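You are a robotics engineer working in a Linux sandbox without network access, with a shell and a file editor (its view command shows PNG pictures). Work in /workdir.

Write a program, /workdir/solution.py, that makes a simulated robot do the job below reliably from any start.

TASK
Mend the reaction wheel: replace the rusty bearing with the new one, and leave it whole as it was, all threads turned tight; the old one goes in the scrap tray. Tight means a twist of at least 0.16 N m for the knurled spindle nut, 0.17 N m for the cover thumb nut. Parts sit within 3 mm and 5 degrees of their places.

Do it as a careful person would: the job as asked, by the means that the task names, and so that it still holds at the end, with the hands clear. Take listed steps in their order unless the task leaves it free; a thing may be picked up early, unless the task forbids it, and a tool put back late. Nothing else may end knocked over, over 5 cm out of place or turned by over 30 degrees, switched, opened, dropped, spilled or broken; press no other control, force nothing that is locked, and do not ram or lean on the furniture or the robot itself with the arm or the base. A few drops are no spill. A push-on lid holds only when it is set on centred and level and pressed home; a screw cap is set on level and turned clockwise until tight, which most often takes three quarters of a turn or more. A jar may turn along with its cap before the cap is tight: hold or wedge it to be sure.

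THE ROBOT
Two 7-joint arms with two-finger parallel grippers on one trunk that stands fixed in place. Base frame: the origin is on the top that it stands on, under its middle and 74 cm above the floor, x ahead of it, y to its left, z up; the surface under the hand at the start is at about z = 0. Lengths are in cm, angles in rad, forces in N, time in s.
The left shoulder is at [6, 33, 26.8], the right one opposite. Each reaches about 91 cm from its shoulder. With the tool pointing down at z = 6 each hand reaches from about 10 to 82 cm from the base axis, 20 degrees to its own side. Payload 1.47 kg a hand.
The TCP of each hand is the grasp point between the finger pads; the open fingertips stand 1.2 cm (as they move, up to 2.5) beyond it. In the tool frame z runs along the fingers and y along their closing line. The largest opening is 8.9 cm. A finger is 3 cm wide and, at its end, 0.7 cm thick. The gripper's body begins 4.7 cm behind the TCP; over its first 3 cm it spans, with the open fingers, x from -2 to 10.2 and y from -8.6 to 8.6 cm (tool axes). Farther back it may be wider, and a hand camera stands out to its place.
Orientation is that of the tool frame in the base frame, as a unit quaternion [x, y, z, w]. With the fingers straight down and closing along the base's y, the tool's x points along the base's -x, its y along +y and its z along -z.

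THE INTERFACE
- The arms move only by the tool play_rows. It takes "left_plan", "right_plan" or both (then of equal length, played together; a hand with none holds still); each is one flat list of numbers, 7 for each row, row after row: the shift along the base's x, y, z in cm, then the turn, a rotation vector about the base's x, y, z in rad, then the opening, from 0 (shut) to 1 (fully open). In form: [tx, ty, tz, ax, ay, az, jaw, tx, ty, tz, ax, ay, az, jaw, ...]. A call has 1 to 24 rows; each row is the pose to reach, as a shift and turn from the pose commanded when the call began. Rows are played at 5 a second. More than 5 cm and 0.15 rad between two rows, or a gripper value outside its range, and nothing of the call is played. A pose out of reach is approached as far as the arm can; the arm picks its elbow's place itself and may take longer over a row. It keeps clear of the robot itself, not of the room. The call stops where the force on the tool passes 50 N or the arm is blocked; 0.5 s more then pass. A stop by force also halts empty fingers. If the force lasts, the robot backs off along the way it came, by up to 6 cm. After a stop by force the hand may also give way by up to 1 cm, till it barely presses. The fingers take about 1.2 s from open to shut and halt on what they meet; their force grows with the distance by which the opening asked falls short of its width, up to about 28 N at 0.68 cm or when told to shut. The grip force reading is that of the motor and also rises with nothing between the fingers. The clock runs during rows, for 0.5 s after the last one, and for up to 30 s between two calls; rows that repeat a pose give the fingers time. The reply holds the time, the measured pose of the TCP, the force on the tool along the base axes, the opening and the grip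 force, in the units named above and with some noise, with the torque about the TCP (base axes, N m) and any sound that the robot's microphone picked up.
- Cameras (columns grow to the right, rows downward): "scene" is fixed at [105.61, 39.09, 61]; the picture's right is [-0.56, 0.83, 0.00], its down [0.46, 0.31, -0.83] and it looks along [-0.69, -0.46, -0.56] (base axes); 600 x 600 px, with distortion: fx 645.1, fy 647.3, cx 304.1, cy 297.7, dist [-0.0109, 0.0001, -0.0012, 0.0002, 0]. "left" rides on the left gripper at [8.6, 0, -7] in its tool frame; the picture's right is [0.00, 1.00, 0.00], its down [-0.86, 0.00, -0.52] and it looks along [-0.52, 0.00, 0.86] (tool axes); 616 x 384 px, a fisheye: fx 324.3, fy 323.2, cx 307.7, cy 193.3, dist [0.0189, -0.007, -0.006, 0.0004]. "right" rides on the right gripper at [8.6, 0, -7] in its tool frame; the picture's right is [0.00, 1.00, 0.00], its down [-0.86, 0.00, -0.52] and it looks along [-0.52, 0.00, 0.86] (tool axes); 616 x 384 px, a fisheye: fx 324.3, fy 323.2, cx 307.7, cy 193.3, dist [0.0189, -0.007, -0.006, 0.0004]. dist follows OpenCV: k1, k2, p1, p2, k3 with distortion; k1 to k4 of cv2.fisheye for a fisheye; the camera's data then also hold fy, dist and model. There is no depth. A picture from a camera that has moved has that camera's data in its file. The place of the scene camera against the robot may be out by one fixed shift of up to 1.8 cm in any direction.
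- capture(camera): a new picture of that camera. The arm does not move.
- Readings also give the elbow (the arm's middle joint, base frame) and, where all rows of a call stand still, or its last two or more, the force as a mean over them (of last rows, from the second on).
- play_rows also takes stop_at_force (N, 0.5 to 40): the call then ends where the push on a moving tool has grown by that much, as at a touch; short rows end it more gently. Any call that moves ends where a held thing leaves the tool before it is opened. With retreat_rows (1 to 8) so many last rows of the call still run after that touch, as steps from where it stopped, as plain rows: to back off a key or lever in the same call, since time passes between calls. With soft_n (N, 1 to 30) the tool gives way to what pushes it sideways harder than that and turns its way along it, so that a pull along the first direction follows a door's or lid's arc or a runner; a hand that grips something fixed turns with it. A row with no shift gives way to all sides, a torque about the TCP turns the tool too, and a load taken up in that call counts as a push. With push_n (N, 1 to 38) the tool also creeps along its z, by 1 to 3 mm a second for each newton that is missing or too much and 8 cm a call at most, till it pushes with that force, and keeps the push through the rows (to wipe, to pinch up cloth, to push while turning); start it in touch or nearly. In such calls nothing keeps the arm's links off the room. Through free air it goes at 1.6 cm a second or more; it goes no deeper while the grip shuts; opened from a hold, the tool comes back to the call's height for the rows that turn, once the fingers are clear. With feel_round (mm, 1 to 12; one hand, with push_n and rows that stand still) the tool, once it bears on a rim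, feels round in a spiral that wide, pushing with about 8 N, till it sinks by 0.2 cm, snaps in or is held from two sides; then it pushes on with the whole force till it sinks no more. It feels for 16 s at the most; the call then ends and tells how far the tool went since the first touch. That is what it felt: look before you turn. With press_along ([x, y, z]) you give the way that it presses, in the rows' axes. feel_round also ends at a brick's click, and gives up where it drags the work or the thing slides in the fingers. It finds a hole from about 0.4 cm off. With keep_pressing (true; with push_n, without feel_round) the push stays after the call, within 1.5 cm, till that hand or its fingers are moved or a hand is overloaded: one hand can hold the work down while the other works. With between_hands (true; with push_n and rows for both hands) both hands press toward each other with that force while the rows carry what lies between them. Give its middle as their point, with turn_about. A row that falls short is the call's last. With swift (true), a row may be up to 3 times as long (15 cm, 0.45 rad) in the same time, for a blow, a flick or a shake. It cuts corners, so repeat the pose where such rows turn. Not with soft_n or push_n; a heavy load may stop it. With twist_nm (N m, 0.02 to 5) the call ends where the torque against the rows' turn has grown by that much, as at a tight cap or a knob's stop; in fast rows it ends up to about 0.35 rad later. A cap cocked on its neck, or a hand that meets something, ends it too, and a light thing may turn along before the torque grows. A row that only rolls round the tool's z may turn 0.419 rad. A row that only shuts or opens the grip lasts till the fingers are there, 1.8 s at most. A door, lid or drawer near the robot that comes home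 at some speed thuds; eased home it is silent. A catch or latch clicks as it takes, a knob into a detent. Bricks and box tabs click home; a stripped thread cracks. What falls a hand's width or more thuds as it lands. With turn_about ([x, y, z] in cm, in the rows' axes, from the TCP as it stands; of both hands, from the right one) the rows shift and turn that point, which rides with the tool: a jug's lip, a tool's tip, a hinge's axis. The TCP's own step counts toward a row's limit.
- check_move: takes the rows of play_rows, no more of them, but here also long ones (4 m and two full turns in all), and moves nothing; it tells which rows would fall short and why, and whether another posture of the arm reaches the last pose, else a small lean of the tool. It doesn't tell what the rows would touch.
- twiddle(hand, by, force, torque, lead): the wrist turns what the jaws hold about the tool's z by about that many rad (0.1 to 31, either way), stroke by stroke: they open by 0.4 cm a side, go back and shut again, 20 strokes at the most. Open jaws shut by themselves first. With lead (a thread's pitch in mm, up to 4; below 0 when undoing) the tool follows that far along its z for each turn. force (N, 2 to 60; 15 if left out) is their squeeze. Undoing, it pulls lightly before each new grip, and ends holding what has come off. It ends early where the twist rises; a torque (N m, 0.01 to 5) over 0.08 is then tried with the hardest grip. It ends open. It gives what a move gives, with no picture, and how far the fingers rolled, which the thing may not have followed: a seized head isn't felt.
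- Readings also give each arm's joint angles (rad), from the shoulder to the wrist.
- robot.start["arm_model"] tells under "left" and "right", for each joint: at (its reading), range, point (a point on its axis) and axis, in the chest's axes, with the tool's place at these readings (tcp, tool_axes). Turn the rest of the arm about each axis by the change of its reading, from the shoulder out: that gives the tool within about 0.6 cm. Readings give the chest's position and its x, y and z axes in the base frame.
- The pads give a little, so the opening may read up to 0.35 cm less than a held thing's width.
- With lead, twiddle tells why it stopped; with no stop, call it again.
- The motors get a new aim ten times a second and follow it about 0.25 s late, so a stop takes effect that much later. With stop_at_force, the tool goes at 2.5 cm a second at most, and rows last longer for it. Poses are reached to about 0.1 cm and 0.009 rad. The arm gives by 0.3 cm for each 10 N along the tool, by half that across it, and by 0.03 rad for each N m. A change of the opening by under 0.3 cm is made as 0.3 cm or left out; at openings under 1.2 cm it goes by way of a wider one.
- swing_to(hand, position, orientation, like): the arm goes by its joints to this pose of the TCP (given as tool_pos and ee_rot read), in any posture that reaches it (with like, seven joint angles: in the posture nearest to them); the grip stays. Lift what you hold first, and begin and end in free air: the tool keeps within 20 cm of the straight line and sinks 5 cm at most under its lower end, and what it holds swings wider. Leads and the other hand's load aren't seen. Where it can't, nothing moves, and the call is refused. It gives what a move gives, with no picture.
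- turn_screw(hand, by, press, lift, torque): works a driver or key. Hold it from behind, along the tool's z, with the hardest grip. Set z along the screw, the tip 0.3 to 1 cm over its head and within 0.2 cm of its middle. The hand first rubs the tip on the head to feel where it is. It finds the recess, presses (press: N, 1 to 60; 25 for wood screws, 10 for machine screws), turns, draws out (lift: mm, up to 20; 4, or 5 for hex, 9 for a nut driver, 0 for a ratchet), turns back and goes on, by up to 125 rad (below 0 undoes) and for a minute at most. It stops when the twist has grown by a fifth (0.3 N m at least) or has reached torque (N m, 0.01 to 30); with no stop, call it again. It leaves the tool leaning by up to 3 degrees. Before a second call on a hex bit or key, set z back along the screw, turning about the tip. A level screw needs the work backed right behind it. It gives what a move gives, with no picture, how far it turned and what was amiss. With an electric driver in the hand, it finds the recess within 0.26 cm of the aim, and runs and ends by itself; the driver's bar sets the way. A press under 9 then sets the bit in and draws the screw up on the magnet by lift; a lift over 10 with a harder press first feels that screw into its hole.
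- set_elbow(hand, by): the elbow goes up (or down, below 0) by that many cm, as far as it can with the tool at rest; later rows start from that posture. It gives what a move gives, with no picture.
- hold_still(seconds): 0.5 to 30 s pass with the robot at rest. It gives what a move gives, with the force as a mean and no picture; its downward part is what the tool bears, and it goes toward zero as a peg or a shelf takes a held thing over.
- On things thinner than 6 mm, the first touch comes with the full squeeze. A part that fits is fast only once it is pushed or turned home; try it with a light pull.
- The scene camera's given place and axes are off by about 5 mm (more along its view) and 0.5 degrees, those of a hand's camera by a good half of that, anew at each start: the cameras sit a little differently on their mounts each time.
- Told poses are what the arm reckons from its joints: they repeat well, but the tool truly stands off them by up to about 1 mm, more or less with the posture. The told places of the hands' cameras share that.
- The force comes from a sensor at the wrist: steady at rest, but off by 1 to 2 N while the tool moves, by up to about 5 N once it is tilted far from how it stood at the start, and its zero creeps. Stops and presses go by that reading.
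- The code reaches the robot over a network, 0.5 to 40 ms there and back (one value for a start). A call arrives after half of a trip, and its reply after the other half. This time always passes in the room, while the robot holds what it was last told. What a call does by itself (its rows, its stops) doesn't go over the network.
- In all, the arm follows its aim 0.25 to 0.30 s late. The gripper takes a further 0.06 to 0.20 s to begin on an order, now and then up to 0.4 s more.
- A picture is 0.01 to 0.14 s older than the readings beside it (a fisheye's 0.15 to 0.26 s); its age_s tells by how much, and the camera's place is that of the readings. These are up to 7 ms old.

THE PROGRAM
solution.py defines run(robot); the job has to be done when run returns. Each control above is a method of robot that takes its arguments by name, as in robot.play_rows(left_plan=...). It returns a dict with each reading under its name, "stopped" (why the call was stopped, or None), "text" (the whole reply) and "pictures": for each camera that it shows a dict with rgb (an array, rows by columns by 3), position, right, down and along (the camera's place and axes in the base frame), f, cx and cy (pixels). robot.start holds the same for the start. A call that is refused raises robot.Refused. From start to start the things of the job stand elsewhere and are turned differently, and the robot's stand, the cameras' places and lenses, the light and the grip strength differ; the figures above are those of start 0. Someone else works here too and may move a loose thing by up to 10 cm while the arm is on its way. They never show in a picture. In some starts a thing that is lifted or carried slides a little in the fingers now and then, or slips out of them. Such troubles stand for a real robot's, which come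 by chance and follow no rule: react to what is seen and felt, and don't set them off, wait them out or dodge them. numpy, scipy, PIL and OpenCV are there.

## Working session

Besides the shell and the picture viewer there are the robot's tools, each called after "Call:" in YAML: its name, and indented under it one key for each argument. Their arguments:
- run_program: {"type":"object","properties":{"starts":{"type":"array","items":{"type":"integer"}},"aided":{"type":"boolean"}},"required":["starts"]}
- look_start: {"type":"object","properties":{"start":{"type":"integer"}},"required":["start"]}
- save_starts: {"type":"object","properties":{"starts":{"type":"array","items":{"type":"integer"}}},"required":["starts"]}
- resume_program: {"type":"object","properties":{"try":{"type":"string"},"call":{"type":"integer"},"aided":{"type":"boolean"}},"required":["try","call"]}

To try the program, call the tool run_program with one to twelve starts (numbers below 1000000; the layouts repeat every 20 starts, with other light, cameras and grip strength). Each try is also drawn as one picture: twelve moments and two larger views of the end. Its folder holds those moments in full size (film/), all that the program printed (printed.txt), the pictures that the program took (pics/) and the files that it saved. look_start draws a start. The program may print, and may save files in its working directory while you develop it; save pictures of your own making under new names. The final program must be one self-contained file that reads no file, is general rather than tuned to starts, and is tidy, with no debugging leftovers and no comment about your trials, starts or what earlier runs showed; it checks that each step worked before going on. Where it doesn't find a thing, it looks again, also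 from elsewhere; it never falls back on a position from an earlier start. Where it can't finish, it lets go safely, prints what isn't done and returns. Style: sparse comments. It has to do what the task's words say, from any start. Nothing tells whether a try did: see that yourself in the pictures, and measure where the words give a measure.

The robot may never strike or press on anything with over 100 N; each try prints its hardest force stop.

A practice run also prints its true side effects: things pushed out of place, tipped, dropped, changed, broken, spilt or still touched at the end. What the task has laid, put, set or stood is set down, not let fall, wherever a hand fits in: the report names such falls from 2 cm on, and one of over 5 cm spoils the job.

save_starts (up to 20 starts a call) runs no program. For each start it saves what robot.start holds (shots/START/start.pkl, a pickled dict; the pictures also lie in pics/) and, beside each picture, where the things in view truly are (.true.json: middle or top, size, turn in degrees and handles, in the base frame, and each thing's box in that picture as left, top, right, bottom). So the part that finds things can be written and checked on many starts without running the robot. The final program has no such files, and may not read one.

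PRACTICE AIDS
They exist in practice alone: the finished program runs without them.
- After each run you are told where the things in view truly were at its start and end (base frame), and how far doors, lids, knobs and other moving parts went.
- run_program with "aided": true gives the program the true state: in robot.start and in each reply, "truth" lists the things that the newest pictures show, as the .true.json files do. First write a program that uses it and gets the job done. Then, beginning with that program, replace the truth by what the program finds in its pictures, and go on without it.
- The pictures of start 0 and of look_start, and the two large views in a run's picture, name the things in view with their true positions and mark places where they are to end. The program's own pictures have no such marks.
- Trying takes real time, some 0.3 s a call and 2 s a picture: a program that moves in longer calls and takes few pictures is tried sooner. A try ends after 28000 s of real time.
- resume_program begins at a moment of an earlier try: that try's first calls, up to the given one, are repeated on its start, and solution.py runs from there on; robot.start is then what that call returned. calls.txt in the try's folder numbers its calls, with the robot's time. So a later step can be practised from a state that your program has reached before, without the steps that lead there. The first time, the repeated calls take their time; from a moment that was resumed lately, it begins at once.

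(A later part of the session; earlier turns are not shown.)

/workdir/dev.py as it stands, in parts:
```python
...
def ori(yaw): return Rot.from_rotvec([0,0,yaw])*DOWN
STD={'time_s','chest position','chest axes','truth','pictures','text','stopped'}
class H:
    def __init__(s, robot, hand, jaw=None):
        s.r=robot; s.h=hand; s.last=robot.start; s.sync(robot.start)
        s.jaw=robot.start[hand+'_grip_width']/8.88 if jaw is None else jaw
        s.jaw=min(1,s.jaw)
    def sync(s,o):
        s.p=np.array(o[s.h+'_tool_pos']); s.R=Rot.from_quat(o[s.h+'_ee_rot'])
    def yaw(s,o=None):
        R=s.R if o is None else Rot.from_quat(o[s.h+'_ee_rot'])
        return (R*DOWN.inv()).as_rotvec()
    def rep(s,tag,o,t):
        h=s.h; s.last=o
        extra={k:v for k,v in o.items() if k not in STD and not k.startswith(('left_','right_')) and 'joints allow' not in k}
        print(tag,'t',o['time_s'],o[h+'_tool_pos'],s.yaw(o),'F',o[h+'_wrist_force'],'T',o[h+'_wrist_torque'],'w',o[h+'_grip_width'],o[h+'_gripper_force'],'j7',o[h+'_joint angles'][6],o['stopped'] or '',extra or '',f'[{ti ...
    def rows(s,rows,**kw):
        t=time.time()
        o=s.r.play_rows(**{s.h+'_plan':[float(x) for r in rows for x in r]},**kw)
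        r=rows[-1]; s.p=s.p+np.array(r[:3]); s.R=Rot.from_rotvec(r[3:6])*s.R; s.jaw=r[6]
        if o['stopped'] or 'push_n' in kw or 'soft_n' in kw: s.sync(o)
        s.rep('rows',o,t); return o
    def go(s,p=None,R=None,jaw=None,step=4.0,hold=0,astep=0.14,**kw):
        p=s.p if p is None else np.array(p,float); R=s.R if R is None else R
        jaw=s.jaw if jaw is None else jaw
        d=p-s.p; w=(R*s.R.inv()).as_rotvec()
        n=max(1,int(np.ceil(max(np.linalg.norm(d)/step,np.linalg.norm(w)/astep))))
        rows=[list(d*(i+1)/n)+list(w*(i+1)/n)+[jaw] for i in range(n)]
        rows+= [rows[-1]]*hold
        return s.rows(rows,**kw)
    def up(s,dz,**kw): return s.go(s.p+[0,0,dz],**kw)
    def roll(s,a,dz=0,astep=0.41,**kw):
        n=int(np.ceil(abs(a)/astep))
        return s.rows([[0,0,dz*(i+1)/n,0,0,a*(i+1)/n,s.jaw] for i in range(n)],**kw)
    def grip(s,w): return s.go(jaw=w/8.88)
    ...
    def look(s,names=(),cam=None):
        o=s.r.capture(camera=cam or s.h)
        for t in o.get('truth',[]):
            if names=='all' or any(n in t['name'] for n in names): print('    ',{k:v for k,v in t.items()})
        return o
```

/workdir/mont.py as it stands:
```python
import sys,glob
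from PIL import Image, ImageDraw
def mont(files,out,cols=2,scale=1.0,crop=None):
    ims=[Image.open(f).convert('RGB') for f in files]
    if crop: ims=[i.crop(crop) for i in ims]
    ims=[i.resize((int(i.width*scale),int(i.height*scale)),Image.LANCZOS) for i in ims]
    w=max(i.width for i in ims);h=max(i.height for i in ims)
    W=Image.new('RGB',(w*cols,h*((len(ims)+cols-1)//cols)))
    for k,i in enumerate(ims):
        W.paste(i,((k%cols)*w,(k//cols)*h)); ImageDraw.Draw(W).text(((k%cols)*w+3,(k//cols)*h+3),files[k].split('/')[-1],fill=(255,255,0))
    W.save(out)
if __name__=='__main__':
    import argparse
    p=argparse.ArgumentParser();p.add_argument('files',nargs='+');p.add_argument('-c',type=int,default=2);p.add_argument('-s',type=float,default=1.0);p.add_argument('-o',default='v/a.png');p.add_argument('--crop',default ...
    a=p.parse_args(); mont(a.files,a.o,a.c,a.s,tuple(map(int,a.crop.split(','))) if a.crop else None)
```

```bash
cd /workdir; grep -v "'name'" runs/005_start12/printed.txt | cut -c1-230 | awk 'NR<32 || NR>56'; grep "thumb" runs/005_start12/printed.txt | cut -c1-130
```

```text
rows t 91.8 [38.73, 3.73, 8.84] [-0.   -0.02  0.  ] F [0.1, -0.1, -0.2] T [0.02, 0.01, -0.01] w 3.51 0.0 j7 -1.602   [2.0]
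rows t 92.5 [38.73, 3.71, 9.06] [-0.  0.  0.] F [0.0, 0.3, 0.0] T [-0.05, 0.01, 0.0] w 3.51 0.1 j7 -1.614   [0.5]
rows t 93.9 [38.72, 3.71, 9.06] [-0.  0.  0.] F [-0.3, 0.7, 0.1] T [0.0, -0.02, 0.02] w 2.35 28.1 j7 -1.614   [1.1]
rows t 96.9 [38.71, 3.75, 9.12] [-0.   -0.   -1.68] F [2.0, 2.1, 0.1] T [0.03, 0.01, -0.03] w 2.35 27.5 j7 2.482   [5.5]
rows t 98.1 [38.71, 3.75, 9.12] [-0.   -0.   -1.68] F [3.2, 0.8, -3.1] T [0.03, -0.01, -0.02] w 2.35 28.2 j7 2.482   [1.1]
rows t 98.9 [38.71, 3.74, 9.12] [-0.    0.   -1.68] F [2.1, 2.2, 0.3] T [0.05, 0.01, -0.02] w 2.35 28.0 j7 2.484   [1.0]
rows t 99.8 [38.63, 3.65, 9.1] [-0.   -0.   -1.68] F [0.0, 0.1, 0.0] T [-0.01, -0.01, -0.01] w 3.16 0.1 j7 2.48   [0.7]
rows t 102.9 [38.67, 3.67, 9.12] [-0. -0. -0.] F [0.0, 0.4, -0.4] T [-0.06, -0.01, 0.0] w 3.16 0.0 j7 -1.614   [3.6]
rows t 104.1 [38.68, 3.72, 9.04] [-0. -0. -0.] F [0.3, 2.4, 0.1] T [0.04, -0.04, 0.0] w 2.32 28.1 j7 -1.614   [1.8]
rows t 107.1 [38.71, 3.76, 9.09] [ 0.    0.   -1.68] F [2.3, 1.0, 0.0] T [0.01, -0.04, -0.01] w 2.32 28.0 j7 2.482   [6.5]
rows t 108.2 [38.71, 3.76, 9.09] [-0.   -0.   -1.68] F [3.4, 0.0, -3.3] T [-0.02, -0.09, -0.02] w 2.32 28.0 j7 2.48   [2.4]
rows t 109.0 [38.71, 3.76, 9.09] [ 0.    0.   -1.68] F [2.7, 1.0, -0.2] T [0.01, -0.01, -0.01] w 2.32 28.2 j7 2.482   [1.1]
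rows t 110.2 [38.65, 3.69, 9.18] [ 0.    0.   -1.69] F [0.0, 0.1, -0.2] T [-0.02, 0.0, -0.01] w 3.24 0.0 j7 2.473   [1.1]
rows t 113.2 [38.71, 3.64, 9.19] [-0.   -0.01 -0.  ] F [-0.3, 0.1, 0.0] T [-0.02, -0.03, 0.0] w 3.24 0.0 j7 -1.611   [2.3]
rows t 114.5 [38.71, 3.73, 9.19] [ 0. -0. -0.] F [-0.2, 2.8, 0.1] T [0.11, -0.06, -0.02] w 2.35 28.1 j7 -1.611   [1.7]
rows t 117.6 [38.72, 3.7, 9.22] [-0.    0.   -1.68] F [0.4, 0.6, 0.5] T [0.01, -0.06, 0.0] w 2.35 27.9 j7 2.48   [6.2]
rows t 118.8 [38.71, 3.7, 9.32] [-0.    0.   -1.68] F [-0.2, 0.6, -0.2] T [-0.04, -0.06, -0.01] w 2.35 27.7 j7 2.478   [1.9]
rows t 120.0 [38.7, 3.73, 12.43] [-0.    0.   -1.68] F [-0.1, -0.4, 0.1] T [0.02, -0.02, -0.02] w 2.35 28.0 j7 2.377   [2.1]
rows t 123.2 [37.98, 17.99, 12.0] [-0.   -0.01  0.  ] F [-0.3, 0.0, -0.3] T [0.0, -0.05, 0.0] w 2.35 27.8 j7 2.946   [6.2]
rows t 124.2 [37.98, 17.96, 4.01] [ 0.   -0.01  0.  ] F [0.0, 0.5, -0.1] T [-0.06, 0.0, 0.0] w 2.35 28.2 j7 2.826   [1.8]
rows t 125.8 [37.96, 17.92, 3.04] [-0. -0.  0.] F [-0.3, -0.2, 0.6] T [0.0, -0.02, 0.0] w 2.35 28.0 j7 2.81 stopped in row 5 (left hand): the force on the tool changed by as much as was asked; the commanded pose now lies on the ro
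rows t 127.2 [37.96, 17.92, 3.04] [-0. -0.  0.] F [-0.1, 0.1, 0.1] T [-0.01, -0.01, 0.01] w 3.56 0.0 j7 2.81   [1.5]
rows t 128.4 [38.0, 18.11, 13.0] [-0.   -0.01  0.  ] F [0.3, -0.2, 0.0] T [0.04, 0.02, -0.01] w 3.56 0.1 j7 2.916   [1.2]
rows t 130.2 [52.35, 3.77, 12.99] [0. 0. 0.] F [0.1, -0.2, -0.1] T [0.02, -0.01, -0.01] w 3.56 0.0 j7 3.061   [1.1]
rows t 131.2 [52.31, 3.82, 8.53] [ 0. -0.  0.] F [-0.4, -0.1, 0.2] T [0.01, -0.07, 0.0] w 3.56 0.2 j7 3.037   [0.6]
rows t 132.5 [52.27, 3.69, 8.56] [-0. -0. -0.] F [-0.3, -2.4, 0.1] T [0.0, -0.04, 0.0] w 2.4 27.8 j7 3.037   [1.3]
rows t 133.7 [52.25, 3.7, 8.52] [-0.01  0.    0.1 ] F [-1.4, -2.4, -0.2] T [-0.11, 0.07, 0.03] w 2.4 28.7 j7 3.058  {'left hand out of reach, approached as far as the arm can': 'row 1 (row 1: joint 7 at its end (1 is at the should
rows t 134.9 [52.25, 3.7, 8.52] [-0.   0.   0.1] F [-1.1, -2.5, -2.2] T [-0.15, 0.02, 0.01] w 2.4 28.0 j7 3.058   [2.3]
rows t 135.7 [52.25, 3.7, 8.52] [-0.   0.   0.1] F [-1.7, -2.6, -0.3] T [-0.09, 0.06, -0.01] w 2.4 28.0 j7 3.058   [1.1]
rows t 136.8 [52.34, 3.77, 8.62] [-0.   0.   0.1] F [-0.3, -0.1, -0.1] T [0.02, -0.05, -0.01] w 3.27 0.1 j7 3.056   [1.1]
rows t 139.8 [52.33, 3.74, 8.6] [-0.    0.    1.79] F [-0.2, 0.0, 0.0] T [0.01, -0.02, 0.0] w 3.27 0.0 j7 -1.511   [1.7]
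rows t 187.3 [52.36, 3.69, 8.91] [-0.   -0.    0.11] F [2.4, -2.3, -0.3] T [0.04, 0.06, -0.03] w 2.4 27.7 j7 3.063   [4.1]
rows t 188.5 [52.36, 3.69, 8.91] [ 0.   -0.01  0.11] F [3.6, -2.6, -3.8] T [0.02, -0.06, 0.01] w 2.4 27.7 j7 3.063   [1.7]
rows t 189.3 [52.35, 3.69, 8.91] [ 0.   -0.01  0.11] F [2.3, -2.5, -0.2] T [0.09, -0.02, 0.01] w 2.4 28.1 j7 3.065   [0.8]
rows t 190.4 [52.27, 3.77, 8.92] [ 0.   -0.    0.11] F [-0.2, -0.2, -0.2] T [0.04, -0.03, 0.0] w 3.27 0.0 j7 3.063   [0.8]
rows t 193.4 [52.34, 3.76, 8.91] [-0.    0.    1.78] F [-0.2, 0.1, -0.2] T [-0.01, -0.03, 0.0] w 3.27 0.0 j7 -1.518   [1.7]
rows t 194.8 [52.29, 3.75, 8.9] [-0.    0.    1.79] F [-2.0, -0.4, -0.3] T [0.01, 0.03, -0.01] w 2.35 28.3 j7 -1.517   [1.1]
rows t 197.8 [52.34, 3.7, 8.99] [ 0.   -0.    0.11] F [1.9, -1.8, -0.3] T [0.01, 0.02, -0.02] w 2.35 28.2 j7 3.063   [3.9]
rows t 198.9 [52.34, 3.7, 8.99] [ 0.   -0.01  0.11] F [3.7, -2.9, -3.8] T [0.05, -0.01, 0.0] w 2.35 27.7 j7 3.065   [1.7]
rows t 199.7 [52.33, 3.7, 8.99] [ 0.   -0.01  0.11] F [2.1, -2.3, -0.4] T [0.08, -0.02, 0.01] w 2.35 28.1 j7 3.065   [1.0]
rows t 200.9 [52.32, 3.81, 9.03] [-0.  -0.   0.1] F [0.0, -0.3, -0.2] T [0.04, 0.01, -0.01] w 3.24 0.1 j7 3.058   [1.0]
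rows t 203.9 [52.28, 3.76, 9.04] [0.   0.   1.79] F [-0.3, -0.3, -0.2] T [0.06, -0.05, 0.0] w 3.24 0.1 j7 -1.513   [2.0]
rows t 205.1 [52.29, 3.76, 9.05] [0.   0.   1.79] F [-0.5, -0.5, 0.0] T [0.05, -0.02, -0.03] w 2.32 27.8 j7 -1.511   [1.2]
rows t 208.0 [52.35, 3.68, 9.09] [ 0.   -0.    0.11] F [1.7, -2.1, -0.3] T [0.04, 0.01, -0.02] w 2.32 28.6 j7 3.063   [4.1]
rows t 209.2 [52.35, 3.68, 9.09] [ 0.   -0.01  0.1 ] F [2.8, -2.9, -1.5] T [0.06, -0.04, 0.0] w 2.32 27.5 j7 3.063   [1.5]
rows t 210.0 [52.35, 3.68, 9.09] [ 0.   -0.01  0.1 ] F [1.4, -2.4, -0.1] T [0.06, -0.05, -0.02] w 2.32 27.7 j7 3.063   [1.3]
rows t 211.2 [52.28, 3.77, 9.08] [ 0.   -0.01  0.1 ] F [0.0, -0.3, -0.3] T [0.03, -0.01, -0.01] w 3.24 0.1 j7 3.061   [1.3]
rows t 214.2 [52.34, 3.73, 9.05] [-0.    0.    1.78] F [-0.1, 0.2, -0.2] T [-0.03, -0.01, 0.0] w 3.24 0.0 j7 -1.518   [2.8]
rows t 215.3 [52.31, 3.72, 9.08] [-0.    0.    1.78] F [-2.0, -0.3, -0.1] T [0.0, 0.02, -0.02] w 2.35 27.9 j7 -1.518   [1.4]
rows t 218.3 [52.32, 3.69, 9.13] [0.  0.  0.1] F [-2.7, -1.4, -0.2] T [0.06, 0.05, -0.02] w 2.35 27.7 j7 3.063   [6.1]
rows t 219.5 [52.32, 3.69, 9.13] [ 0.  -0.   0.1] F [0.4, -0.9, -5.3] T [0.05, -0.03, 0.0] w 2.35 27.5 j7 3.06   [1.4]
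rows t 220.3 [52.32, 3.69, 9.13] [0.  0.  0.1] F [-1.1, 0.0, -0.2] T [0.02, -0.02, 0.01] w 2.35 27.8 j7 3.06   [1.2]
rows t 221.2 [52.33, 3.68, 9.14] [ 0.  -0.   0.1] F [0.0, -0.3, -0.3] T [0.05, -0.01, -0.01] w 3.24 0.1 j7 3.06   [1.5]
rows t 224.2 [52.33, 3.71, 9.13] [0.   0.   1.78] F [-0.1, -0.1, -0.2] T [0.02, -0.03, 0.0] w 3.24 0.0 j7 -1.515   [2.0]
rows t 225.6 [52.3, 3.71, 9.14] [0.   0.   1.79] F [-1.8, -0.3, 0.1] T [0.03, 0.0, 0.01] w 2.4 27.8 j7 -1.513   [1.1]
rows t 228.6 [52.34, 3.7, 9.2] [ 0.  -0.   0.1] F [0.0, -0.3, 0.0] T [0.03, 0.04, 0.0] w 2.4 28.0 j7 3.061   [3.7]
rows t 229.7 [52.37, 3.73, 9.38] [ 0.  -0.   0.1] F [0.0, 0.0, -0.4] T [0.0, 0.01, 0.0] w 2.4 27.6 j7 3.058   [1.1]
rows t 230.9 [52.32, 3.79, 12.37] [ 0.  -0.   0.1] F [0.2, -0.2, -0.4] T [0.04, 0.02, 0.0] w 2.4 27.8 j7 3.058   [2.0]
rows t 231.8 [52.24, 3.83, 12.34] [ 0.   -0.    0.11] F [-0.2, -0.2, -0.5] T [0.03, -0.03, 0.0] w 2.4 28.1 j7 3.06  {'left hand out of reach, approached as far as the arm can': 'row 1 (row 1: joint 7 at its end (1 is at the should
rows t 233.0 [52.55, 3.71, 8.03] [ 0.   -0.02  0.1 ] F [-0.8, 0.4, 1.5] T [0.06, -0.04, 0.0] w 2.35 28.1 j7 3.06 stopped in row 2 (left hand): the force on the tool passed its limit at 62 N (the readings are from after the stop); 
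Traceback (most recent call last):
  File "solution.py", line 37, in run
    L.go([44,18,2.5],stop_at_force=2,step=0.3)
    ~~~~^^^^^^^^^^^^^^^^^^^^^^^^^^^^^^^^^^^^^^
  File "/workdir/dev.py", line 35, in go
    return s.rows(rows,**kw)
           ~~~~~~^^^^^^^^^^^
  File "/workdir/dev.py", line 24, in rows
    o=s.r.play_rows(**{s.h+'_plan':[float(x) for r in rows for x in r]},**kw)
Refused: plan must be a list of 7 to 168 entries
     {'name': 'cover thumb nut', 'centre': [52.3, 3.7, 6.6], 'size': [2.4, 2.4, 2.0], 'yaw': -180.0, 'tilt': 0, 'foot_top_z': [5.6
     {'name': 'cover thumb nut', 'centre': [38.7, 3.7, 7.1], 'size': [2.4, 2.4, 2.0], 'yaw': 106.0, 'tilt': 0, 'foot_top_z': [6.1,
     {'name': 'cover thumb nut', 'centre': [52.3, 3.7, 6.6], 'size': [2.4, 2.4, 2.0], 'yaw': -180.0, 'tilt': 0, 'foot_top_z': [5.6
     {'name': 'cover thumb nut', 'centre': [38.7, 3.7, 7.1], 'size': [2.4, 2.4, 2.0], 'yaw': 10.0, 'tilt': 0, 'foot_top_z': [6.1, 
     {'name': 'cover thumb nut', 'centre': [52.3, 3.7, 6.6], 'size': [2.4, 2.4, 2.0], 'yaw': -180.0, 'tilt': 0, 'foot_top_z': [5.6
     {'name': 'cover thumb nut', 'centre': [38.7, 3.7, 7.3], 'size': [2.4, 2.4, 2.0], 'yaw': -86.0, 'tilt': 0, 'foot_top_z': [6.3,
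     {'name': 'cover thumb nut', 'centre': [52.3, 3.7, 6.6], 'size': [2.4, 2.4, 2.0], 'yaw': -180.0, 'tilt': 0, 'foot_top_z': [5.6
     {'name': 'cover thumb nut', 'centre': [38.7, 3.7, 10.4], 'size': [2.4, 2.4, 2.0], 'yaw': -86.0, 'tilt': 0, 'foot_top_z': [9.4
     {'name': 'cover thumb nut', 'centre': [52.3, 3.7, 6.6], 'size': [2.4, 2.4, 2.0], 'yaw': -180.0, 'tilt': 0, 'foot_top_z': [5.6
     {'name': 'cover thumb nut', 'centre': [38.0, 18.0, 1.0], 'size': [2.4, 2.4, 2.0], 'yaw': 11.0, 'tilt': 0, 'foot_top_z': [0.0,
     {'name': 'cover thumb nut', 'centre': [52.3, 3.7, 6.6], 'size': [2.4, 2.4, 2.0], 'yaw': -180.0, 'tilt': 0, 'foot_top_z': [5.6
     {'name': 'cover thumb nut', 'centre': [38.0, 18.0, 1.0], 'size': [2.4, 2.4, 2.0], 'yaw': 11.0, 'tilt': 0, 'foot_top_z': [0.0,
     {'name': 'cover thumb nut', 'centre': [52.3, 3.7, 6.6], 'size': [2.4, 2.4, 2.0], 'yaw': -175.0, 'tilt': 0, 'foot_top_z': [5.6
     {'name': 'cover thumb nut', 'centre': [38.0, 18.0, 1.0], 'size': [2.4, 2.4, 2.0], 'yaw': 11.0, 'tilt': 0, 'foot_top_z': [0.0,
     {'name': 'cover thumb nut', 'centre': [52.3, 3.7, 6.7], 'size': [2.4, 2.4, 2.0], 'yaw': 88.0, 'tilt': 0, 'foot_top_z': [5.7, 
     {'name': 'cover thumb nut', 'centre': [38.0, 18.0, 1.0], 'size': [2.4, 2.4, 2.0], 'yaw': 11.0, 'tilt': 0, 'foot_top_z': [0.0,
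     {'name': 'cover thumb nut', 'centre': [52.3, 3.7, 6.7], 'size': [2.4, 2.4, 2.0], 'yaw': -8.0, 'tilt': 0, 'foot_top_z': [5.7, 
     {'name': 'cover thumb nut', 'centre': [38.0, 18.0, 1.0], 'size': [2.4, 2.4, 2.0], 'yaw': 11.0, 'tilt': 0, 'foot_top_z': [0.0,
     {'name': 'cover thumb nut', 'centre': [52.3, 3.7, 6.8], 'size': [2.4, 2.4, 2.0], 'yaw': -104.0, 'tilt': 0, 'foot_top_z': [5.8
     {'name': 'cover thumb nut', 'centre': [38.0, 18.0, 1.0], 'size': [2.4, 2.4, 2.0], 'yaw': 11.0, 'tilt': 0, 'foot_top_z': [0.0,
     {'name': 'cover thumb nut', 'centre': [52.3, 3.7, 6.9], 'size': [2.4, 2.4, 2.0], 'yaw': 160.0, 'tilt': 0, 'foot_top_z': [5.9,
     {'name': 'cover thumb nut', 'centre': [38.0, 18.0, 1.0], 'size': [2.4, 2.4, 2.0], 'yaw': 11.0, 'tilt': 0, 'foot_top_z': [0.0,
     {'name': 'cover thumb nut', 'centre': [52.3, 3.7, 7.0], 'size': [2.4, 2.4, 2.0], 'yaw': 64.0, 'tilt': 0, 'foot_top_z': [6.0, 
     {'name': 'cover thumb nut', 'centre': [38.0, 18.0, 1.0], 'size': [2.4, 2.4, 2.0], 'yaw': 11.0, 'tilt': 0, 'foot_top_z': [0.0,
     {'name': 'cover thumb nut', 'centre': [52.3, 3.7, 7.0], 'size': [2.4, 2.4, 2.0], 'yaw': -32.0, 'tilt': 0, 'foot_top_z': [6.0,
     {'name': 'cover thumb nut', 'centre': [38.0, 18.0, 1.0], 'size': [2.4, 2.4, 2.0], 'yaw': 11.0, 'tilt': 0, 'foot_top_z': [0.0,
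     {'name': 'cover thumb nut', 'centre': [52.3, 3.7, 7.1], 'size': [2.4, 2.4, 2.0], 'yaw': -129.0, 'tilt': 0, 'foot_top_z': [6.1
     {'name': 'cover thumb nut', 'centre': [38.0, 18.0, 1.0], 'size': [2.4, 2.4, 2.0], 'yaw': 11.0, 'tilt': 0, 'foot_top_z': [0.0,
     {'name': 'cover thumb nut', 'centre': [52.3, 3.7, 7.2], 'size': [2.4, 2.4, 2.0], 'yaw': 135.0, 'tilt': 0, 'foot_top_z': [6.2,
     {'name': 'cover thumb nut', 'centre': [38.0, 18.0, 1.0], 'size': [2.4, 2.4, 2.0], 'yaw': 11.0, 'tilt': 0, 'foot_top_z': [0.0,
     {'name': 'cover thumb nut', 'centre': [52.3, 3.7, 7.4], 'size': [2.4, 2.4, 2.0], 'yaw': 39.0, 'tilt': 0, 'foot_top_z': [6.4, 
     {'name': 'cover thumb nut', 'centre': [38.0, 18.0, 1.0], 'size': [2.4, 2.4, 2.0], 'yaw': 11.0, 'tilt': 0, 'foot_top_z': [0.0,
     {'name': 'cover thumb nut', 'centre': [52.3, 3.8, 10.4], 'size': [2.4, 2.4, 2.0], 'yaw': 39.0, 'tilt': 0, 'foot_top_z': [9.4,
     {'name': 'cover thumb nut', 'centre': [38.0, 18.0, 1.0], 'size': [2.4, 2.4, 2.0], 'yaw': 11.0, 'tilt': 0, 'foot_top_z': [0.0,
```

```bash
cd /workdir; tail -5 runs/005_start12/calls.txt; python3 - <<'EOF'
import re
s=open('dev.py').read()
s=s.replace("if o['stopped'] or 'push_n' in kw or 'soft_n' in kw: s.sync(o)\n","if o['stopped'] or 'push_n' in kw or 'soft_n' in kw: s.sync(o)\n        if 'out of reach' in o['text']: s.rep('rows',o,t); raise RuntimeError('reach')\n")
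s=s.replace("""print(tag,'t',o['time_s'],o[h+'_tool_pos'],s.yaw(o),'F',o[h+'_wrist_force'],'T',o[h+'_wrist_torque'],'w',o[h+'_grip_width'],o[h+'_gripper_force'],'j7',o[h+'_joint angles'][6],o['stopped'] or '',extra or '',f'[{time.time()-t:.1f}]')""",
"""if s.quiet and not o['stopped']: return
        print(tag,o['time_s'],*o[h+'_tool_pos'],'yaw %.2f'%s.yaw(o)[2],'F',*o[h+'_wrist_force'],'Tz',o[h+'_wrist_torque'][2],'w',o[h+'_grip_width'],'j7 %.2f'%o[h+'_joint angles'][6],'el',*np.round(o[h+'_elbow']).astype(int),(o['stopped'] or '')[:70],{k[:30]:str(v)[:200] for k,v in extra.items() if not k.startswith('stop')} or '')""")
s=s.replace("class H:\n","class H:\n    quiet=False\n")
s=s.replace("print('    ',{k:v for k,v in t.items()})","print('    ',t['name'],t.get('centre',t.get('top')),t['size'],t['yaw'],t.get('tilt'),{k:v for k,v in t.items() if k not in('name','centre','top','size','yaw','tilt','foot_top_z')} or '')")
open('dev.py','w').write(s)
EOF
cat > solution.py <<'EOF'
import sys; sys.path.insert(0,'/workdir')
from dev import *
def run(robot):
    L=H(robot,'left',jaw=0)
    L.roll(-3.0); L.roll(-3.0)
    L.go([44,18,12],ori(0))
    L.go([44,18,4])
    L.go([44,18,2.5],stop_at_force=2,step=0.3)
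    L.grip(3.6)
    L.go([44,18,14],jaw=0.7)
    L.go([45.5,3.7,14])
    L.look()
    L.go([45.5,3.7,8.8])
    L.grip(0)
    L.look(['cover'])
    L.up(6,step=0.7)
    L.look('all')
    L.look(cam='scene')
    L.go([55,22,14.8])
    L.look('all',cam='scene')
    L.go([55,22,5.5])
    L.go([55,22,3],stop_at_force=2,step=0.3)
    L.look(['cover'])
    L.grip(6)
    L.up(12)
    L.go([45.5,3.7,20])
    L.look()
    L.go([45.5,3.7,13])
    L.look('all')
EOF
```

```text
120 229.8 s capture
121 230.9 s play_rows
122 231.0 s capture
123 231.8 s play_rows
124 233.0 s play_rows
```

Call:
resume_program:
  try: "005_start12"
  call: 122
  aided: true

```text
start 12: the program ran to its end; ended at 262 s after 26 calls; force stops 0; side effects: none; picture: runs/006_start12/film.png
truly, at the start (base frame, cm): new bearing middle [61.8, 9.1, 0.7], turned 6.0 degrees; domed wheel cover middle [45.5, 3.7, 6.9], turned -180.0 degrees; cover thumb nut middle [52.3, 3.7, 6.6], turned -180.0 degrees; cover thumb nut middle [38.7, 3.7, 6.6], turned -180.0 degrees; scrap top [18.4, -8.5, 0.4], turned -159.0 degrees; leaflet middle [55.3, -16.4, 13.3], turned 178.0 degrees; scrap tray middle [18.4, -8.5, 1.3], turned -159.0 degrees
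truly, at the end (base frame, cm): new bearing middle [61.8, 9.1, 0.7], turned 6.0 degrees; brass flywheel middle [45.5, 3.7, 4.7], turned -180.0 degrees; domed wheel cover middle [55.0, 21.9, 1.7], turned -178.0 degrees; knurled spindle nut middle [45.5, 3.7, 7.0], turned -180.0 degrees; cover thumb nut middle [43.8, 18.0, 1.0], turned 26.0 degrees; cover thumb nut middle [38.1, 18.0, 1.0], turned 14.0 degrees; scrap top [18.4, -8.5, 0.4], turned -159.0 degrees; leaflet middle [55.3, -16.4, 13.3], turned 178.0 degrees; scrap tray middle [18.4, -8.5, 1.3], turned -159.0 degrees
1.8, 9.1, 0.7] [3.2, 3.2, 1.4] 6.0 0 
     brass flywheel [45.5, 3.7, 4.7] [9.0, 9.0, 3.1] -180.0 0 
     domed wheel cover [45.5, 3.7, 12.3] [15.8, 10.8, 3.3] -178.0 0 
     cover thumb nut [43.8, 18.0, 1.0] [2.4, 2.4, 2.0] 26.0 0 
     cover thumb nut [38.1, 18.0, 1.0] [2.4, 2.4, 2.0] 14.0 0 
     scrap [18.4, -8.5, 0.4] [11.4, 8.4] -159.0 None 
     leaflet [55.3, -16.4, 13.3] [42.0, 19.3, 26.5] 178.0 0 
     scrap tray [18.4, -8.5, 1.3] [12.0, 9.0, 2.5] -159.0 0 
rows 253.9 55.0 21.9 14.78 yaw -0.00 F -0.1 -0.1 -1.5 Tz 0.0 w 5.0 j7 -3.06 el 16 27 54  
     new bearing [61.8, 9.1, 0.7] [3.2, 3.2, 1.4] 6.0 0 
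     brass flywheel [45.5, 3.7, 4.7] [9.0, 9.0, 3.1] -180.0 0 
     domed wheel cover [55.0, 22.0, 12.2] [15.8, 10.8, 3.3] -178.0 0 
     knurled spindle nut [45.5, 3.7, 7.0] [2.8, 2.8, 1.5] -180.0 0 
     cover thumb nut [43.8, 18.0, 1.0] [2.4, 2.4, 2.0] 26.0 0 
     cover thumb nut [38.1, 18.0, 1.0] [2.4, 2.4, 2.0] 14.0 0 
     scrap [18.4, -8.5, 0.4] [11.4, 8.4] -159.0 None 
     leaflet [55.3, -16.4, 13.3] [42.0, 19.3, 26.5] 178.0 0 
     scrap tray [18.4, -8.5, 1.3] [12.0, 9.0, 2.5] -159.0 0 
rows 255.2 55.05 21.94 5.48 yaw 0.00 F -0.4 0.2 -1.5 Tz -0.02 w 5.0 j7 -3.05 el 20 26 52  
rows 257.0 55.01 21.91 4.21 yaw 0.00 F -0.1 -0.1 -1.5 Tz -0.02 w 5.0 j7 -3.06 el 21 26 52 stopped in row 7 (left hand): the force on the tool changed by as much 
     domed wheel cover [55.0, 21.9, 1.7] [15.8, 10.8, 3.3] -178.0 0 
     cover thumb nut [43.8, 18.0, 1.0] [2.4, 2.4, 2.0] 26.0 0 
     cover thumb nut [38.1, 18.0, 1.0] [2.4, 2.4, 2.0] 14.0 0 
rows 258.0 55.02 21.91 4.22 yaw 0.00 F -0.3 0.1 0.0 Tz -0.02 w 6.05 j7 -3.06 el 21 26 52  
rows 259.2 54.97 22.04 16.2 yaw 0.00 F -0.3 -0.3 -0.6 Tz -0.02 w 6.05 j7 -2.97 el 16 29 55  
rows 261.0 45.51 3.77 19.97 yaw 0.00 F -0.3 -0.1 -0.3 Tz -0.02 w 6.05 j7 -2.51 el 12 28 56  
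rows 262.0 45.49 3.74 13.07 yaw -0.00 F -0.2 -0.3 -0.1 Tz -0.01 w 6.05 j7 -2.52 el 14 26 55  
     new bearing [61.8, 9.1, 0.7] [3.2, 3.2, 1.4] 6.0 0 
     brass flywheel [45.5, 3.7, 4.7] [9.0, 9.0, 3.1] -180.0 0 
     domed wheel cover [55.0, 21.9, 1.7] [15.8, 10.8, 3.3] -178.0 0 
     knurled spindle nut [45.5, 3.7, 7.0] [2.8, 2.8, 1.5] -180.0 0 
     cover thumb nut [43.8, 18.0, 1.0] [2.4, 2.4, 2.0] 26.0 0 
     cover thumb nut [38.1, 18.0, 1.0] [2.4, 2.4, 2.0] 14.0 0 
     scrap [18.4, -8.5, 0.4] [11.4, 8.4] -159.0 None 
     leaflet [55.3, -16.4, 13.3] [42.0, 19.3, 26.5] 178.0 0 
     scrap tray [18.4, -8.5, 1.3] [12.0, 9.0, 2.5] -159.0 0
```

```bash
cd /workdir; d=$(ls -d runs/* | tail -1); echo $d; cut -c1-230 $d/printed.txt; ls $d/pics/*.png
```

```text
runs/006_start12
rows 236.1 52.28 3.94 12.11 yaw -2.88 F -0.3 0.0 -0.6 Tz -0.02 w 2.35 j7 0.07 el 11 4 28  
rows 238.3 52.28 3.95 12.1 yaw 0.40 F -0.1 0.0 -0.4 Tz 0.0 w 2.35 j7 -2.93 el 10 4 30  
rows 240.1 44.02 17.96 12.03 yaw 0.00 F -0.3 0.0 -0.2 Tz -0.01 w 2.35 j7 -3.06 el 7 24 55  
rows 241.1 44.03 17.93 4.07 yaw 0.00 F 0.1 -0.2 -0.7 Tz -0.01 w 2.35 j7 -3.06 el 13 24 54  
rows 242.8 44.01 17.94 2.73 yaw 0.00 F -0.1 0.2 0.3 Tz 0.0 w 2.35 j7 -3.06 el 14 23 54 stopped in row 5 (left hand): the force on the tool changed by as much 
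rows 243.8 44.01 17.94 2.73 yaw 0.00 F -0.1 0.1 -0.1 Tz 0.0 w 3.56 j7 -3.06 el 14 23 54  
rows 245.0 44.06 18.03 14.0 yaw 0.00 F 0.0 -0.2 0.0 Tz -0.02 w 6.24 j7 -2.67 el 10 34 56  
rows 246.4 45.46 3.61 13.99 yaw 0.00 F 0.0 -0.1 -0.2 Tz -0.01 w 6.24 j7 -2.64 el 12 23 54  
rows 247.4 45.51 3.69 8.76 yaw 0.00 F -0.1 -0.1 0.0 Tz 0.0 w 6.24 j7 -2.71 el 13 21 53  
rows 249.7 45.5 3.69 8.8 yaw 0.00 F -0.1 -0.1 0.0 Tz -0.01 w 5.0 j7 -2.71 el 13 21 53  
     domed wheel cover [45.5, 3.7, 6.9] [15.8, 10.8, 3.3] -180.0 0 
     cover thumb nut [43.8, 18.0, 1.0] [2.4, 2.4, 2.0] 26.0 0 
     cover thumb nut [38.1, 18.0, 1.0] [2.4, 2.4, 2.0] 14.0 0 
rows 252.1 45.49 3.67 14.8 yaw 0.00 F 0.0 0.0 -1.6 Tz -0.01 w 5.0 j7 -2.63 el 12 24 55  
     new bearing [61.8, 9.1, 0.7] [3.2, 3.2, 1.4] 6.0 0 
     brass flywheel [45.5, 3.7, 4.7] [9.0, 9.0, 3.1] -180.0 0 
     domed wheel cover [45.5, 3.7, 12.3] [15.8, 10.8, 3.3] -178.0 0 
     cover thumb nut [43.8, 18.0, 1.0] [2.4, 2.4, 2.0] 26.0 0 
     cover thumb nut [38.1, 18.0, 1.0] [2.4, 2.4, 2.0] 14.0 0 
     scrap [18.4, -8.5, 0.4] [11.4, 8.4] -159.0 None 
     leaflet [55.3, -16.4, 13.3] [42.0, 19.3, 26.5] 178.0 0 
     scrap tray [18.4, -8.5, 1.3] [12.0, 9.0, 2.5] -159.0 0 
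rows 253.9 55.0 21.9 14.78 yaw -0.00 F -0.1 -0.1 -1.5 Tz 0.0 w 5.0 j7 -3.06 el 16 27 54  
     new bearing [61.8, 9.1, 0.7] [3.2, 3.2, 1.4] 6.0 0 
     brass flywheel [45.5, 3.7, 4.7] [9.0, 9.0, 3.1] -180.0 0 
     domed wheel cover [55.0, 22.0, 12.2] [15.8, 10.8, 3.3] -178.0 0 
     knurled spindle nut [45.5, 3.7, 7.0] [2.8, 2.8, 1.5] -180.0 0 
     cover thumb nut [43.8, 18.0, 1.0] [2.4, 2.4, 2.0] 26.0 0 
     cover thumb nut [38.1, 18.0, 1.0] [2.4, 2.4, 2.0] 14.0 0 
     scrap [18.4, -8.5, 0.4] [11.4, 8.4] -159.0 None 
     leaflet [55.3, -16.4, 13.3] [42.0, 19.3, 26.5] 178.0 0 
     scrap tray [18.4, -8.5, 1.3] [12.0, 9.0, 2.5] -159.0 0 
rows 255.2 55.05 21.94 5.48 yaw 0.00 F -0.4 0.2 -1.5 Tz -0.02 w 5.0 j7 -3.05 el 20 26 52  
rows 257.0 55.01 21.91 4.21 yaw 0.00 F -0.1 -0.1 -1.5 Tz -0.02 w 5.0 j7 -3.06 el 21 26 52 stopped in row 7 (left hand): the force on the tool changed by as much 
     domed wheel cover [55.0, 21.9, 1.7] [15.8, 10.8, 3.3] -178.0 0 
     cover thumb nut [43.8, 18.0, 1.0] [2.4, 2.4, 2.0] 26.0 0 
     cover thumb nut [38.1, 18.0, 1.0] [2.4, 2.4, 2.0] 14.0 0 
rows 258.0 55.02 21.91 4.22 yaw 0.00 F -0.3 0.1 0.0 Tz -0.02 w 6.05 j7 -3.06 el 21 26 52  
rows 259.2 54.97 22.04 16.2 yaw 0.00 F -0.3 -0.3 -0.6 Tz -0.02 w 6.05 j7 -2.97 el 16 29 55  
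rows 261.0 45.51 3.77 19.97 yaw 0.00 F -0.3 -0.1 -0.3 Tz -0.02 w 6.05 j7 -2.51 el 12 28 56  
rows 262.0 45.49 3.74 13.07 yaw -0.00 F -0.2 -0.3 -0.1 Tz -0.01 w 6.05 j7 -2.52 el 14 26 55  
     new bearing [61.8, 9.1, 0.7] [3.2, 3.2, 1.4] 6.0 0 
     brass flywheel [45.5, 3.7, 4.7] [9.0, 9.0, 3.1] -180.0 0 
     domed wheel cover [55.0, 21.9, 1.7] [15.8, 10.8, 3.3] -178.0 0 
     knurled spindle nut [45.5, 3.7, 7.0] [2.8, 2.8, 1.5] -180.0 0 
     cover thumb nut [43.8, 18.0, 1.0] [2.4, 2.4, 2.0] 26.0 0 
     cover thumb nut [38.1, 18.0, 1.0] [2.4, 2.4, 2.0] 14.0 0 
     scrap [18.4, -8.5, 0.4] [11.4, 8.4] -159.0 None 
     leaflet [55.3, -16.4, 13.3] [42.0, 19.3, 26.5] 178.0 0 
     scrap tray [18.4, -8.5, 1.3] [12.0, 9.0, 2.5] -159.0 0 
runs/006_start12/pics/146_left.png
runs/006_start12/pics/156_left.png
runs/006_start12/pics/159_left.png
runs/006_start12/pics/161_left.png
runs/006_start12/pics/162_scene.png
runs/006_start12/pics/164_scene.png
runs/006_start12/pics/167_left.png
runs/006_start12/pics/171_left.png
runs/006_start12/pics/173_left.png
```

```bash
cd /workdir; python3 mont.py runs/006_start12/pics/{156,161,167,173}_left.png -s 1.2
```

```text
(no output)
```

View /workdir/v/a.png

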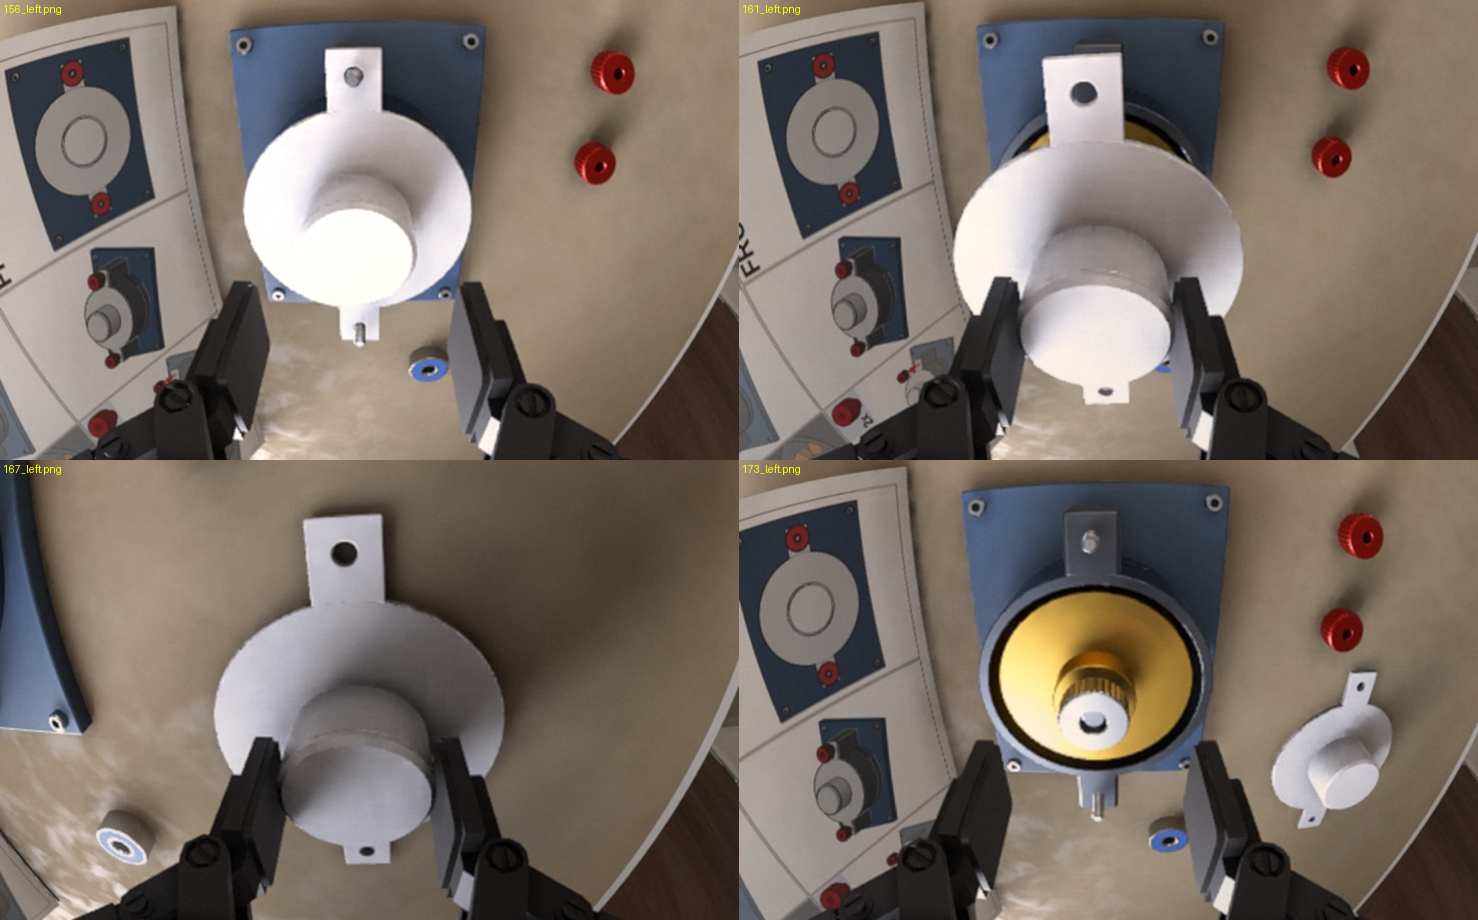

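```bash
cd /workdir; tail -1 runs/006_start12/calls.txt; cat >> dev.py <<'EOF'

def unscrew(L,stroke,w,name,n=14):
    for k in range(n):
        L.quiet=True
        L.grip(0)
        L.roll(stroke,dz=0.1*stroke/6.283)
        L.quiet=False
        o=L.up(0.2,hold=2)
        L.quiet=True
        if k%2: L.look([name])
        if o[L.h+'_wrist_force'][2]>-1.5:
            L.quiet=False
            return True
        L.up(-0.2)
        L.grip(w)
        L.roll(-stroke)
    L.quiet=False
EOF
cat > solution.py <<'EOF'
import sys; sys.path.insert(0,'/workdir')
from dev import *
def run(robot):
    L=H(robot,'left')
    L.go([45.5,3.7,11],ori(0.5),jaw=3.8/8.88)
    L.go([45.5,3.7,8.9])
    L.look()
    unscrew(L,4.0,3.6,'spindle')
    L.up(4,step=1)
    L.look(['spindle'])
    L.roll(-4.5)
    L.go([32,18,12],ori(0))
    L.go([32,18,3.6])
    L.go([32,18,2.3],stop_at_force=2,step=0.3)
    L.look(['spindle'])
    L.grip(4.6)
    L.go([32,18,14])
    L.look()
    L.go([45.5,3.7,14])
    L.look(['fly'])
    L.go([45.5,3.7,7.5])
    L.look()
    L.grip(0)
    L.look(['fly'])
    L.up(7,step=0.7)
    L.look(['fly','bear'])
    L.go([40,28,14.5])
    L.look(['fly','bear'],cam='scene')
    L.go([40,28,5.5])
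    L.go([40,28,3],stop_at_force=2,step=0.3)
    L.look(['fly'])
    L.grip(5)
    L.up(12)
    L.look()
    L.go([45.5,3.7,20])
    L.look()
    L.go([45.5,3.7,12])
    L.look(['bear'])
    L.go([49,3.7,12])
    L.look()
EOF
```

```text
148 262.0 s capture
```

Call:
resume_program:
  try: "006_start12"
  call: 148
  aided: true

```text
start 12: the program ran to its end; ended at 391 s after 97 calls; force stops 0; side effects: none; picture: runs/007_start12/film.png
truly, at the start (base frame, cm): new bearing middle [61.8, 9.1, 0.7], turned 6.0 degrees; domed wheel cover middle [45.5, 3.7, 6.9], turned -180.0 degrees; cover thumb nut middle [52.3, 3.7, 6.6], turned -180.0 degrees; cover thumb nut middle [38.7, 3.7, 6.6], turned -180.0 degrees; scrap top [18.4, -8.5, 0.4], turned -159.0 degrees; leaflet middle [55.3, -16.4, 13.3], turned 178.0 degrees; scrap tray middle [18.4, -8.5, 1.3], turned -159.0 degrees
truly, at the end (base frame, cm): new bearing middle [61.8, 9.1, 0.7], turned 6.0 degrees; brass flywheel middle [45.5, 3.7, 4.7], turned -180.0 degrees; domed wheel cover middle [51.5, 16.2, 2.6], turned 165.0 degrees; knurled spindle nut middle [32.1, 18.0, 0.8], turned 43.0 degrees; cover thumb nut middle [43.1, 18.1, 1.1], turned 23.0 degrees; cover thumb nut middle [38.1, 18.0, 1.0], turned 14.0 degrees; scrap top [18.4, -8.5, 0.4], turned -159.0 degrees; leaflet middle [55.3, -16.4, 13.3], turned 178.0 degrees; scrap tray middle [18.4, -8.5, 1.3], turned -159.0 degrees
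[2.8, 2.8, 1.5] -62.0 0 
rows 358.9 45.43 3.63 13.66 yaw -1.78 F 0.0 -0.1 -0.8 Tz -0.01 w 2.73 j7 1.87 el 12 24 54  
     knurled spindle nut [45.4, 3.6, 12.1] [2.8, 2.8, 1.5] -62.0 0 
rows 361.9 45.4 3.68 13.62 yaw 0.00 F -0.2 0.1 -0.6 Tz -0.01 w 2.73 j7 -2.53 el 14 26 55  
rows 364.3 32.06 17.9 11.96 yaw 0.00 F 0.0 0.0 -0.6 Tz -0.01 w 2.73 j7 -2.49 el 2 39 56  
rows 365.5 31.98 17.95 3.57 yaw 0.01 F 0.1 0.0 -0.8 Tz -0.01 w 2.73 j7 -2.54 el 8 33 56  
rows 367.2 32.03 17.93 2.59 yaw 0.00 F 0.1 0.3 0.5 Tz 0.0 w 2.73 j7 -2.56 el 9 32 56 stopped in row 5 (left hand): the force on the tool changed by as much 
     knurled spindle nut [32.1, 17.9, 1.0] [2.8, 2.8, 1.5] 41.0 0 
rows 368.4 32.03 17.93 2.58 yaw 0.00 F 0.3 0.0 0.1 Tz 0.0 w 4.64 j7 -2.56 el 9 32 56  
rows 369.6 31.91 18.02 13.98 yaw 0.00 F -0.1 -0.1 -0.4 Tz -0.01 w 4.59 j7 -2.49 el 0 40 55  
rows 372.0 45.45 3.78 13.99 yaw 0.00 F 0.2 0.1 -0.2 Tz -0.01 w 4.64 j7 -2.54 el 14 26 55  
     brass flywheel [45.5, 3.7, 4.7] [9.0, 9.0, 3.1] -180.0 0 
rows 373.8 45.46 3.7 7.46 yaw 0.00 F 0.2 0.0 0.0 Tz -0.01 w 4.64 j7 -2.56 el 16 24 53  
rows 375.2 45.46 3.69 7.45 yaw 0.00 F 0.2 -0.2 -0.1 Tz 0.0 w 3.59 j7 -2.56 el 16 24 53  
     brass flywheel [45.5, 3.7, 4.7] [9.0, 9.0, 3.1] -180.0 0 
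rows 376.9 45.49 3.66 12.26 yaw 0.00 F 0.0 0.1 -0.3 Tz -0.01 w 0.0 j7 -2.54 el 14 25 54 stopped in row 7 (left hand): the held thing left the tool; the comman 
     new bearing [61.8, 9.1, 0.7] [3.2, 3.2, 1.4] 6.0 0 
     brass flywheel [45.5, 3.7, 4.7] [9.0, 9.0, 3.1] -180.0 0 
rows 379.0 39.94 28.04 14.46 yaw 0.00 F 0.2 -0.2 0.0 Tz -0.01 w 0.0 j7 -2.86 el 3 37 56  
     new bearing [61.8, 9.1, 0.7] [3.2, 3.2, 1.4] 6.0 0 
     brass flywheel [45.5, 3.7, 4.7] [9.0, 9.0, 3.1] -180.0 0 
rows 380.2 39.97 28.06 5.46 yaw 0.01 F -0.3 -0.1 -0.2 Tz 0.0 w 0.0 j7 -2.94 el 10 33 56  
rows 382.6 40.07 28.0 3.01 yaw 0.00 F 0.2 -0.2 0.0 Tz -0.01 w 0.0 j7 -3.01 el 12 32 56  
     brass flywheel [45.5, 3.7, 4.7] [9.0, 9.0, 3.1] -180.0 0 
rows 384.2 40.03 28.01 2.97 yaw 0.00 F 0.0 -0.1 -0.1 Tz -0.01 w 4.91 j7 -3.01 el 12 32 56  
rows 385.3 39.95 28.03 15.03 yaw 0.00 F 0.2 -0.1 0.1 Tz -0.01 w 4.91 j7 -2.85 el 2 38 56  
rows 388.1 45.58 3.82 19.99 yaw 0.00 F -0.1 0.0 -0.4 Tz -0.01 w 4.91 j7 -2.51 el 12 28 55  
rows 389.9 45.5 3.67 11.98 yaw 0.00 F 0.2 -0.1 -0.2 Tz -0.02 w 4.91 j7 -2.54 el 14 26 54  
     new bearing [61.8, 9.1, 0.7] [3.2, 3.2, 1.4] 6.0 0 
rows 390.7 49.01 3.7 11.96 yaw 0.00 F -0.1 -0.2 0.0 Tz -0.01 w 4.91 j7 -2.59 el 16 24 53
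```

```bash
cd /workdir; d=$(ls -d runs/* | tail -1); head -20 $d/printed.txt | cut -c1-150; ls $d/pics/*.png | xargs -n1 basename | tr '\n' ' '; f=($d/pics/*_left.png); n=${#f[@]}; python3 mont.py ${f[0]} ${f[@]:$((n-12)):8} -c 3 -s 0.9
```

```text
rows 265.1 45.48 3.62 10.95 yaw 0.50 F 0.2 -0.2 -0.2 Tz -0.01 w 3.81 j7 -2.01 el 15 26 54  
rows 265.9 45.45 3.64 8.87 yaw 0.50 F -0.2 -0.2 0.0 Tz -0.01 w 3.81 j7 -2.04 el 16 25 54  
rows 271.0 45.55 3.8 8.92 yaw -1.78 F 4.9 -0.5 -4.9 Tz -0.01 w 2.73 j7 1.78 el 13 21 53  
rows 280.6 45.53 3.78 9.0 yaw -1.78 F 3.7 -1.0 -4.9 Tz 0.01 w 2.81 j7 1.78 el 13 21 53  
     knurled spindle nut [45.5, 3.7, 7.2] [2.8, 2.8, 1.5] -98.0 0 
rows 290.4 45.54 3.77 9.03 yaw -1.78 F 4.0 0.3 -4.5 Tz 0.0 w 2.75 j7 1.78 el 13 21 53  
rows 300.0 45.54 3.77 9.09 yaw -1.77 F 3.7 -0.8 -4.9 Tz 0.01 w 2.73 j7 1.78 el 13 21 53  
     knurled spindle nut [45.5, 3.7, 7.4] [2.8, 2.8, 1.5] 1.0 0 
rows 309.5 45.55 3.75 9.19 yaw -1.78 F 2.9 1.0 -2.2 Tz 0.02 w 2.81 j7 1.80 el 13 21 53  
rows 319.4 45.54 3.78 9.22 yaw -1.77 F 4.5 0.0 -4.6 Tz -0.01 w 2.75 j7 1.80 el 13 21 53  
     knurled spindle nut [45.5, 3.7, 7.6] [2.8, 2.8, 1.5] 99.0 0 
rows 329.0 45.54 3.78 9.27 yaw -1.77 F 4.9 0.0 -4.9 Tz -0.03 w 2.73 j7 1.80 el 13 21 53  
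rows 338.6 45.54 3.8 9.3 yaw -1.78 F 4.8 0.1 -4.8 Tz -0.02 w 2.81 j7 1.80 el 13 21 53  
     knurled spindle nut [45.5, 3.7, 7.8] [2.8, 2.8, 1.5] -161.0 0 
rows 348.1 45.54 3.79 9.39 yaw -1.78 F 4.6 -0.1 -4.4 Tz 0.0 w 2.75 j7 1.81 el 13 21 53  
rows 357.5 45.5 3.79 9.62 yaw -1.78 F 2.3 1.4 -1.1 Tz 0.0 w 2.73 j7 1.82 el 13 22 53  
     knurled spindle nut [45.5, 3.7, 8.1] [2.8, 2.8, 1.5] -62.0 0 
rows 358.9 45.43 3.63 13.66 yaw -1.78 F 0.0 -0.1 -0.8 Tz -0.01 w 2.73 j7 1.87 el 12 24 54  
     knurled spindle nut [45.4, 3.6, 12.1] [2.8, 2.8, 1.5] -62.0 0 
rows 361.9 45.4 3.68 13.62 yaw 0.00 F -0.2 0.1 -0.6 Tz -0.01 w 2.73 j7 -2.53 el 14 26 55  
176_left.png 179_left.png 190_left.png 204_left.png 218_left.png 232_left.png 246_left.png 248_left.png 254_left.png 257_left.png 259_left.png 261_left.png 263_left.png 265_left.png 267_scene.png 270_left.png 273_left.png 275_left.png 277_left.png 279_left.png 
```

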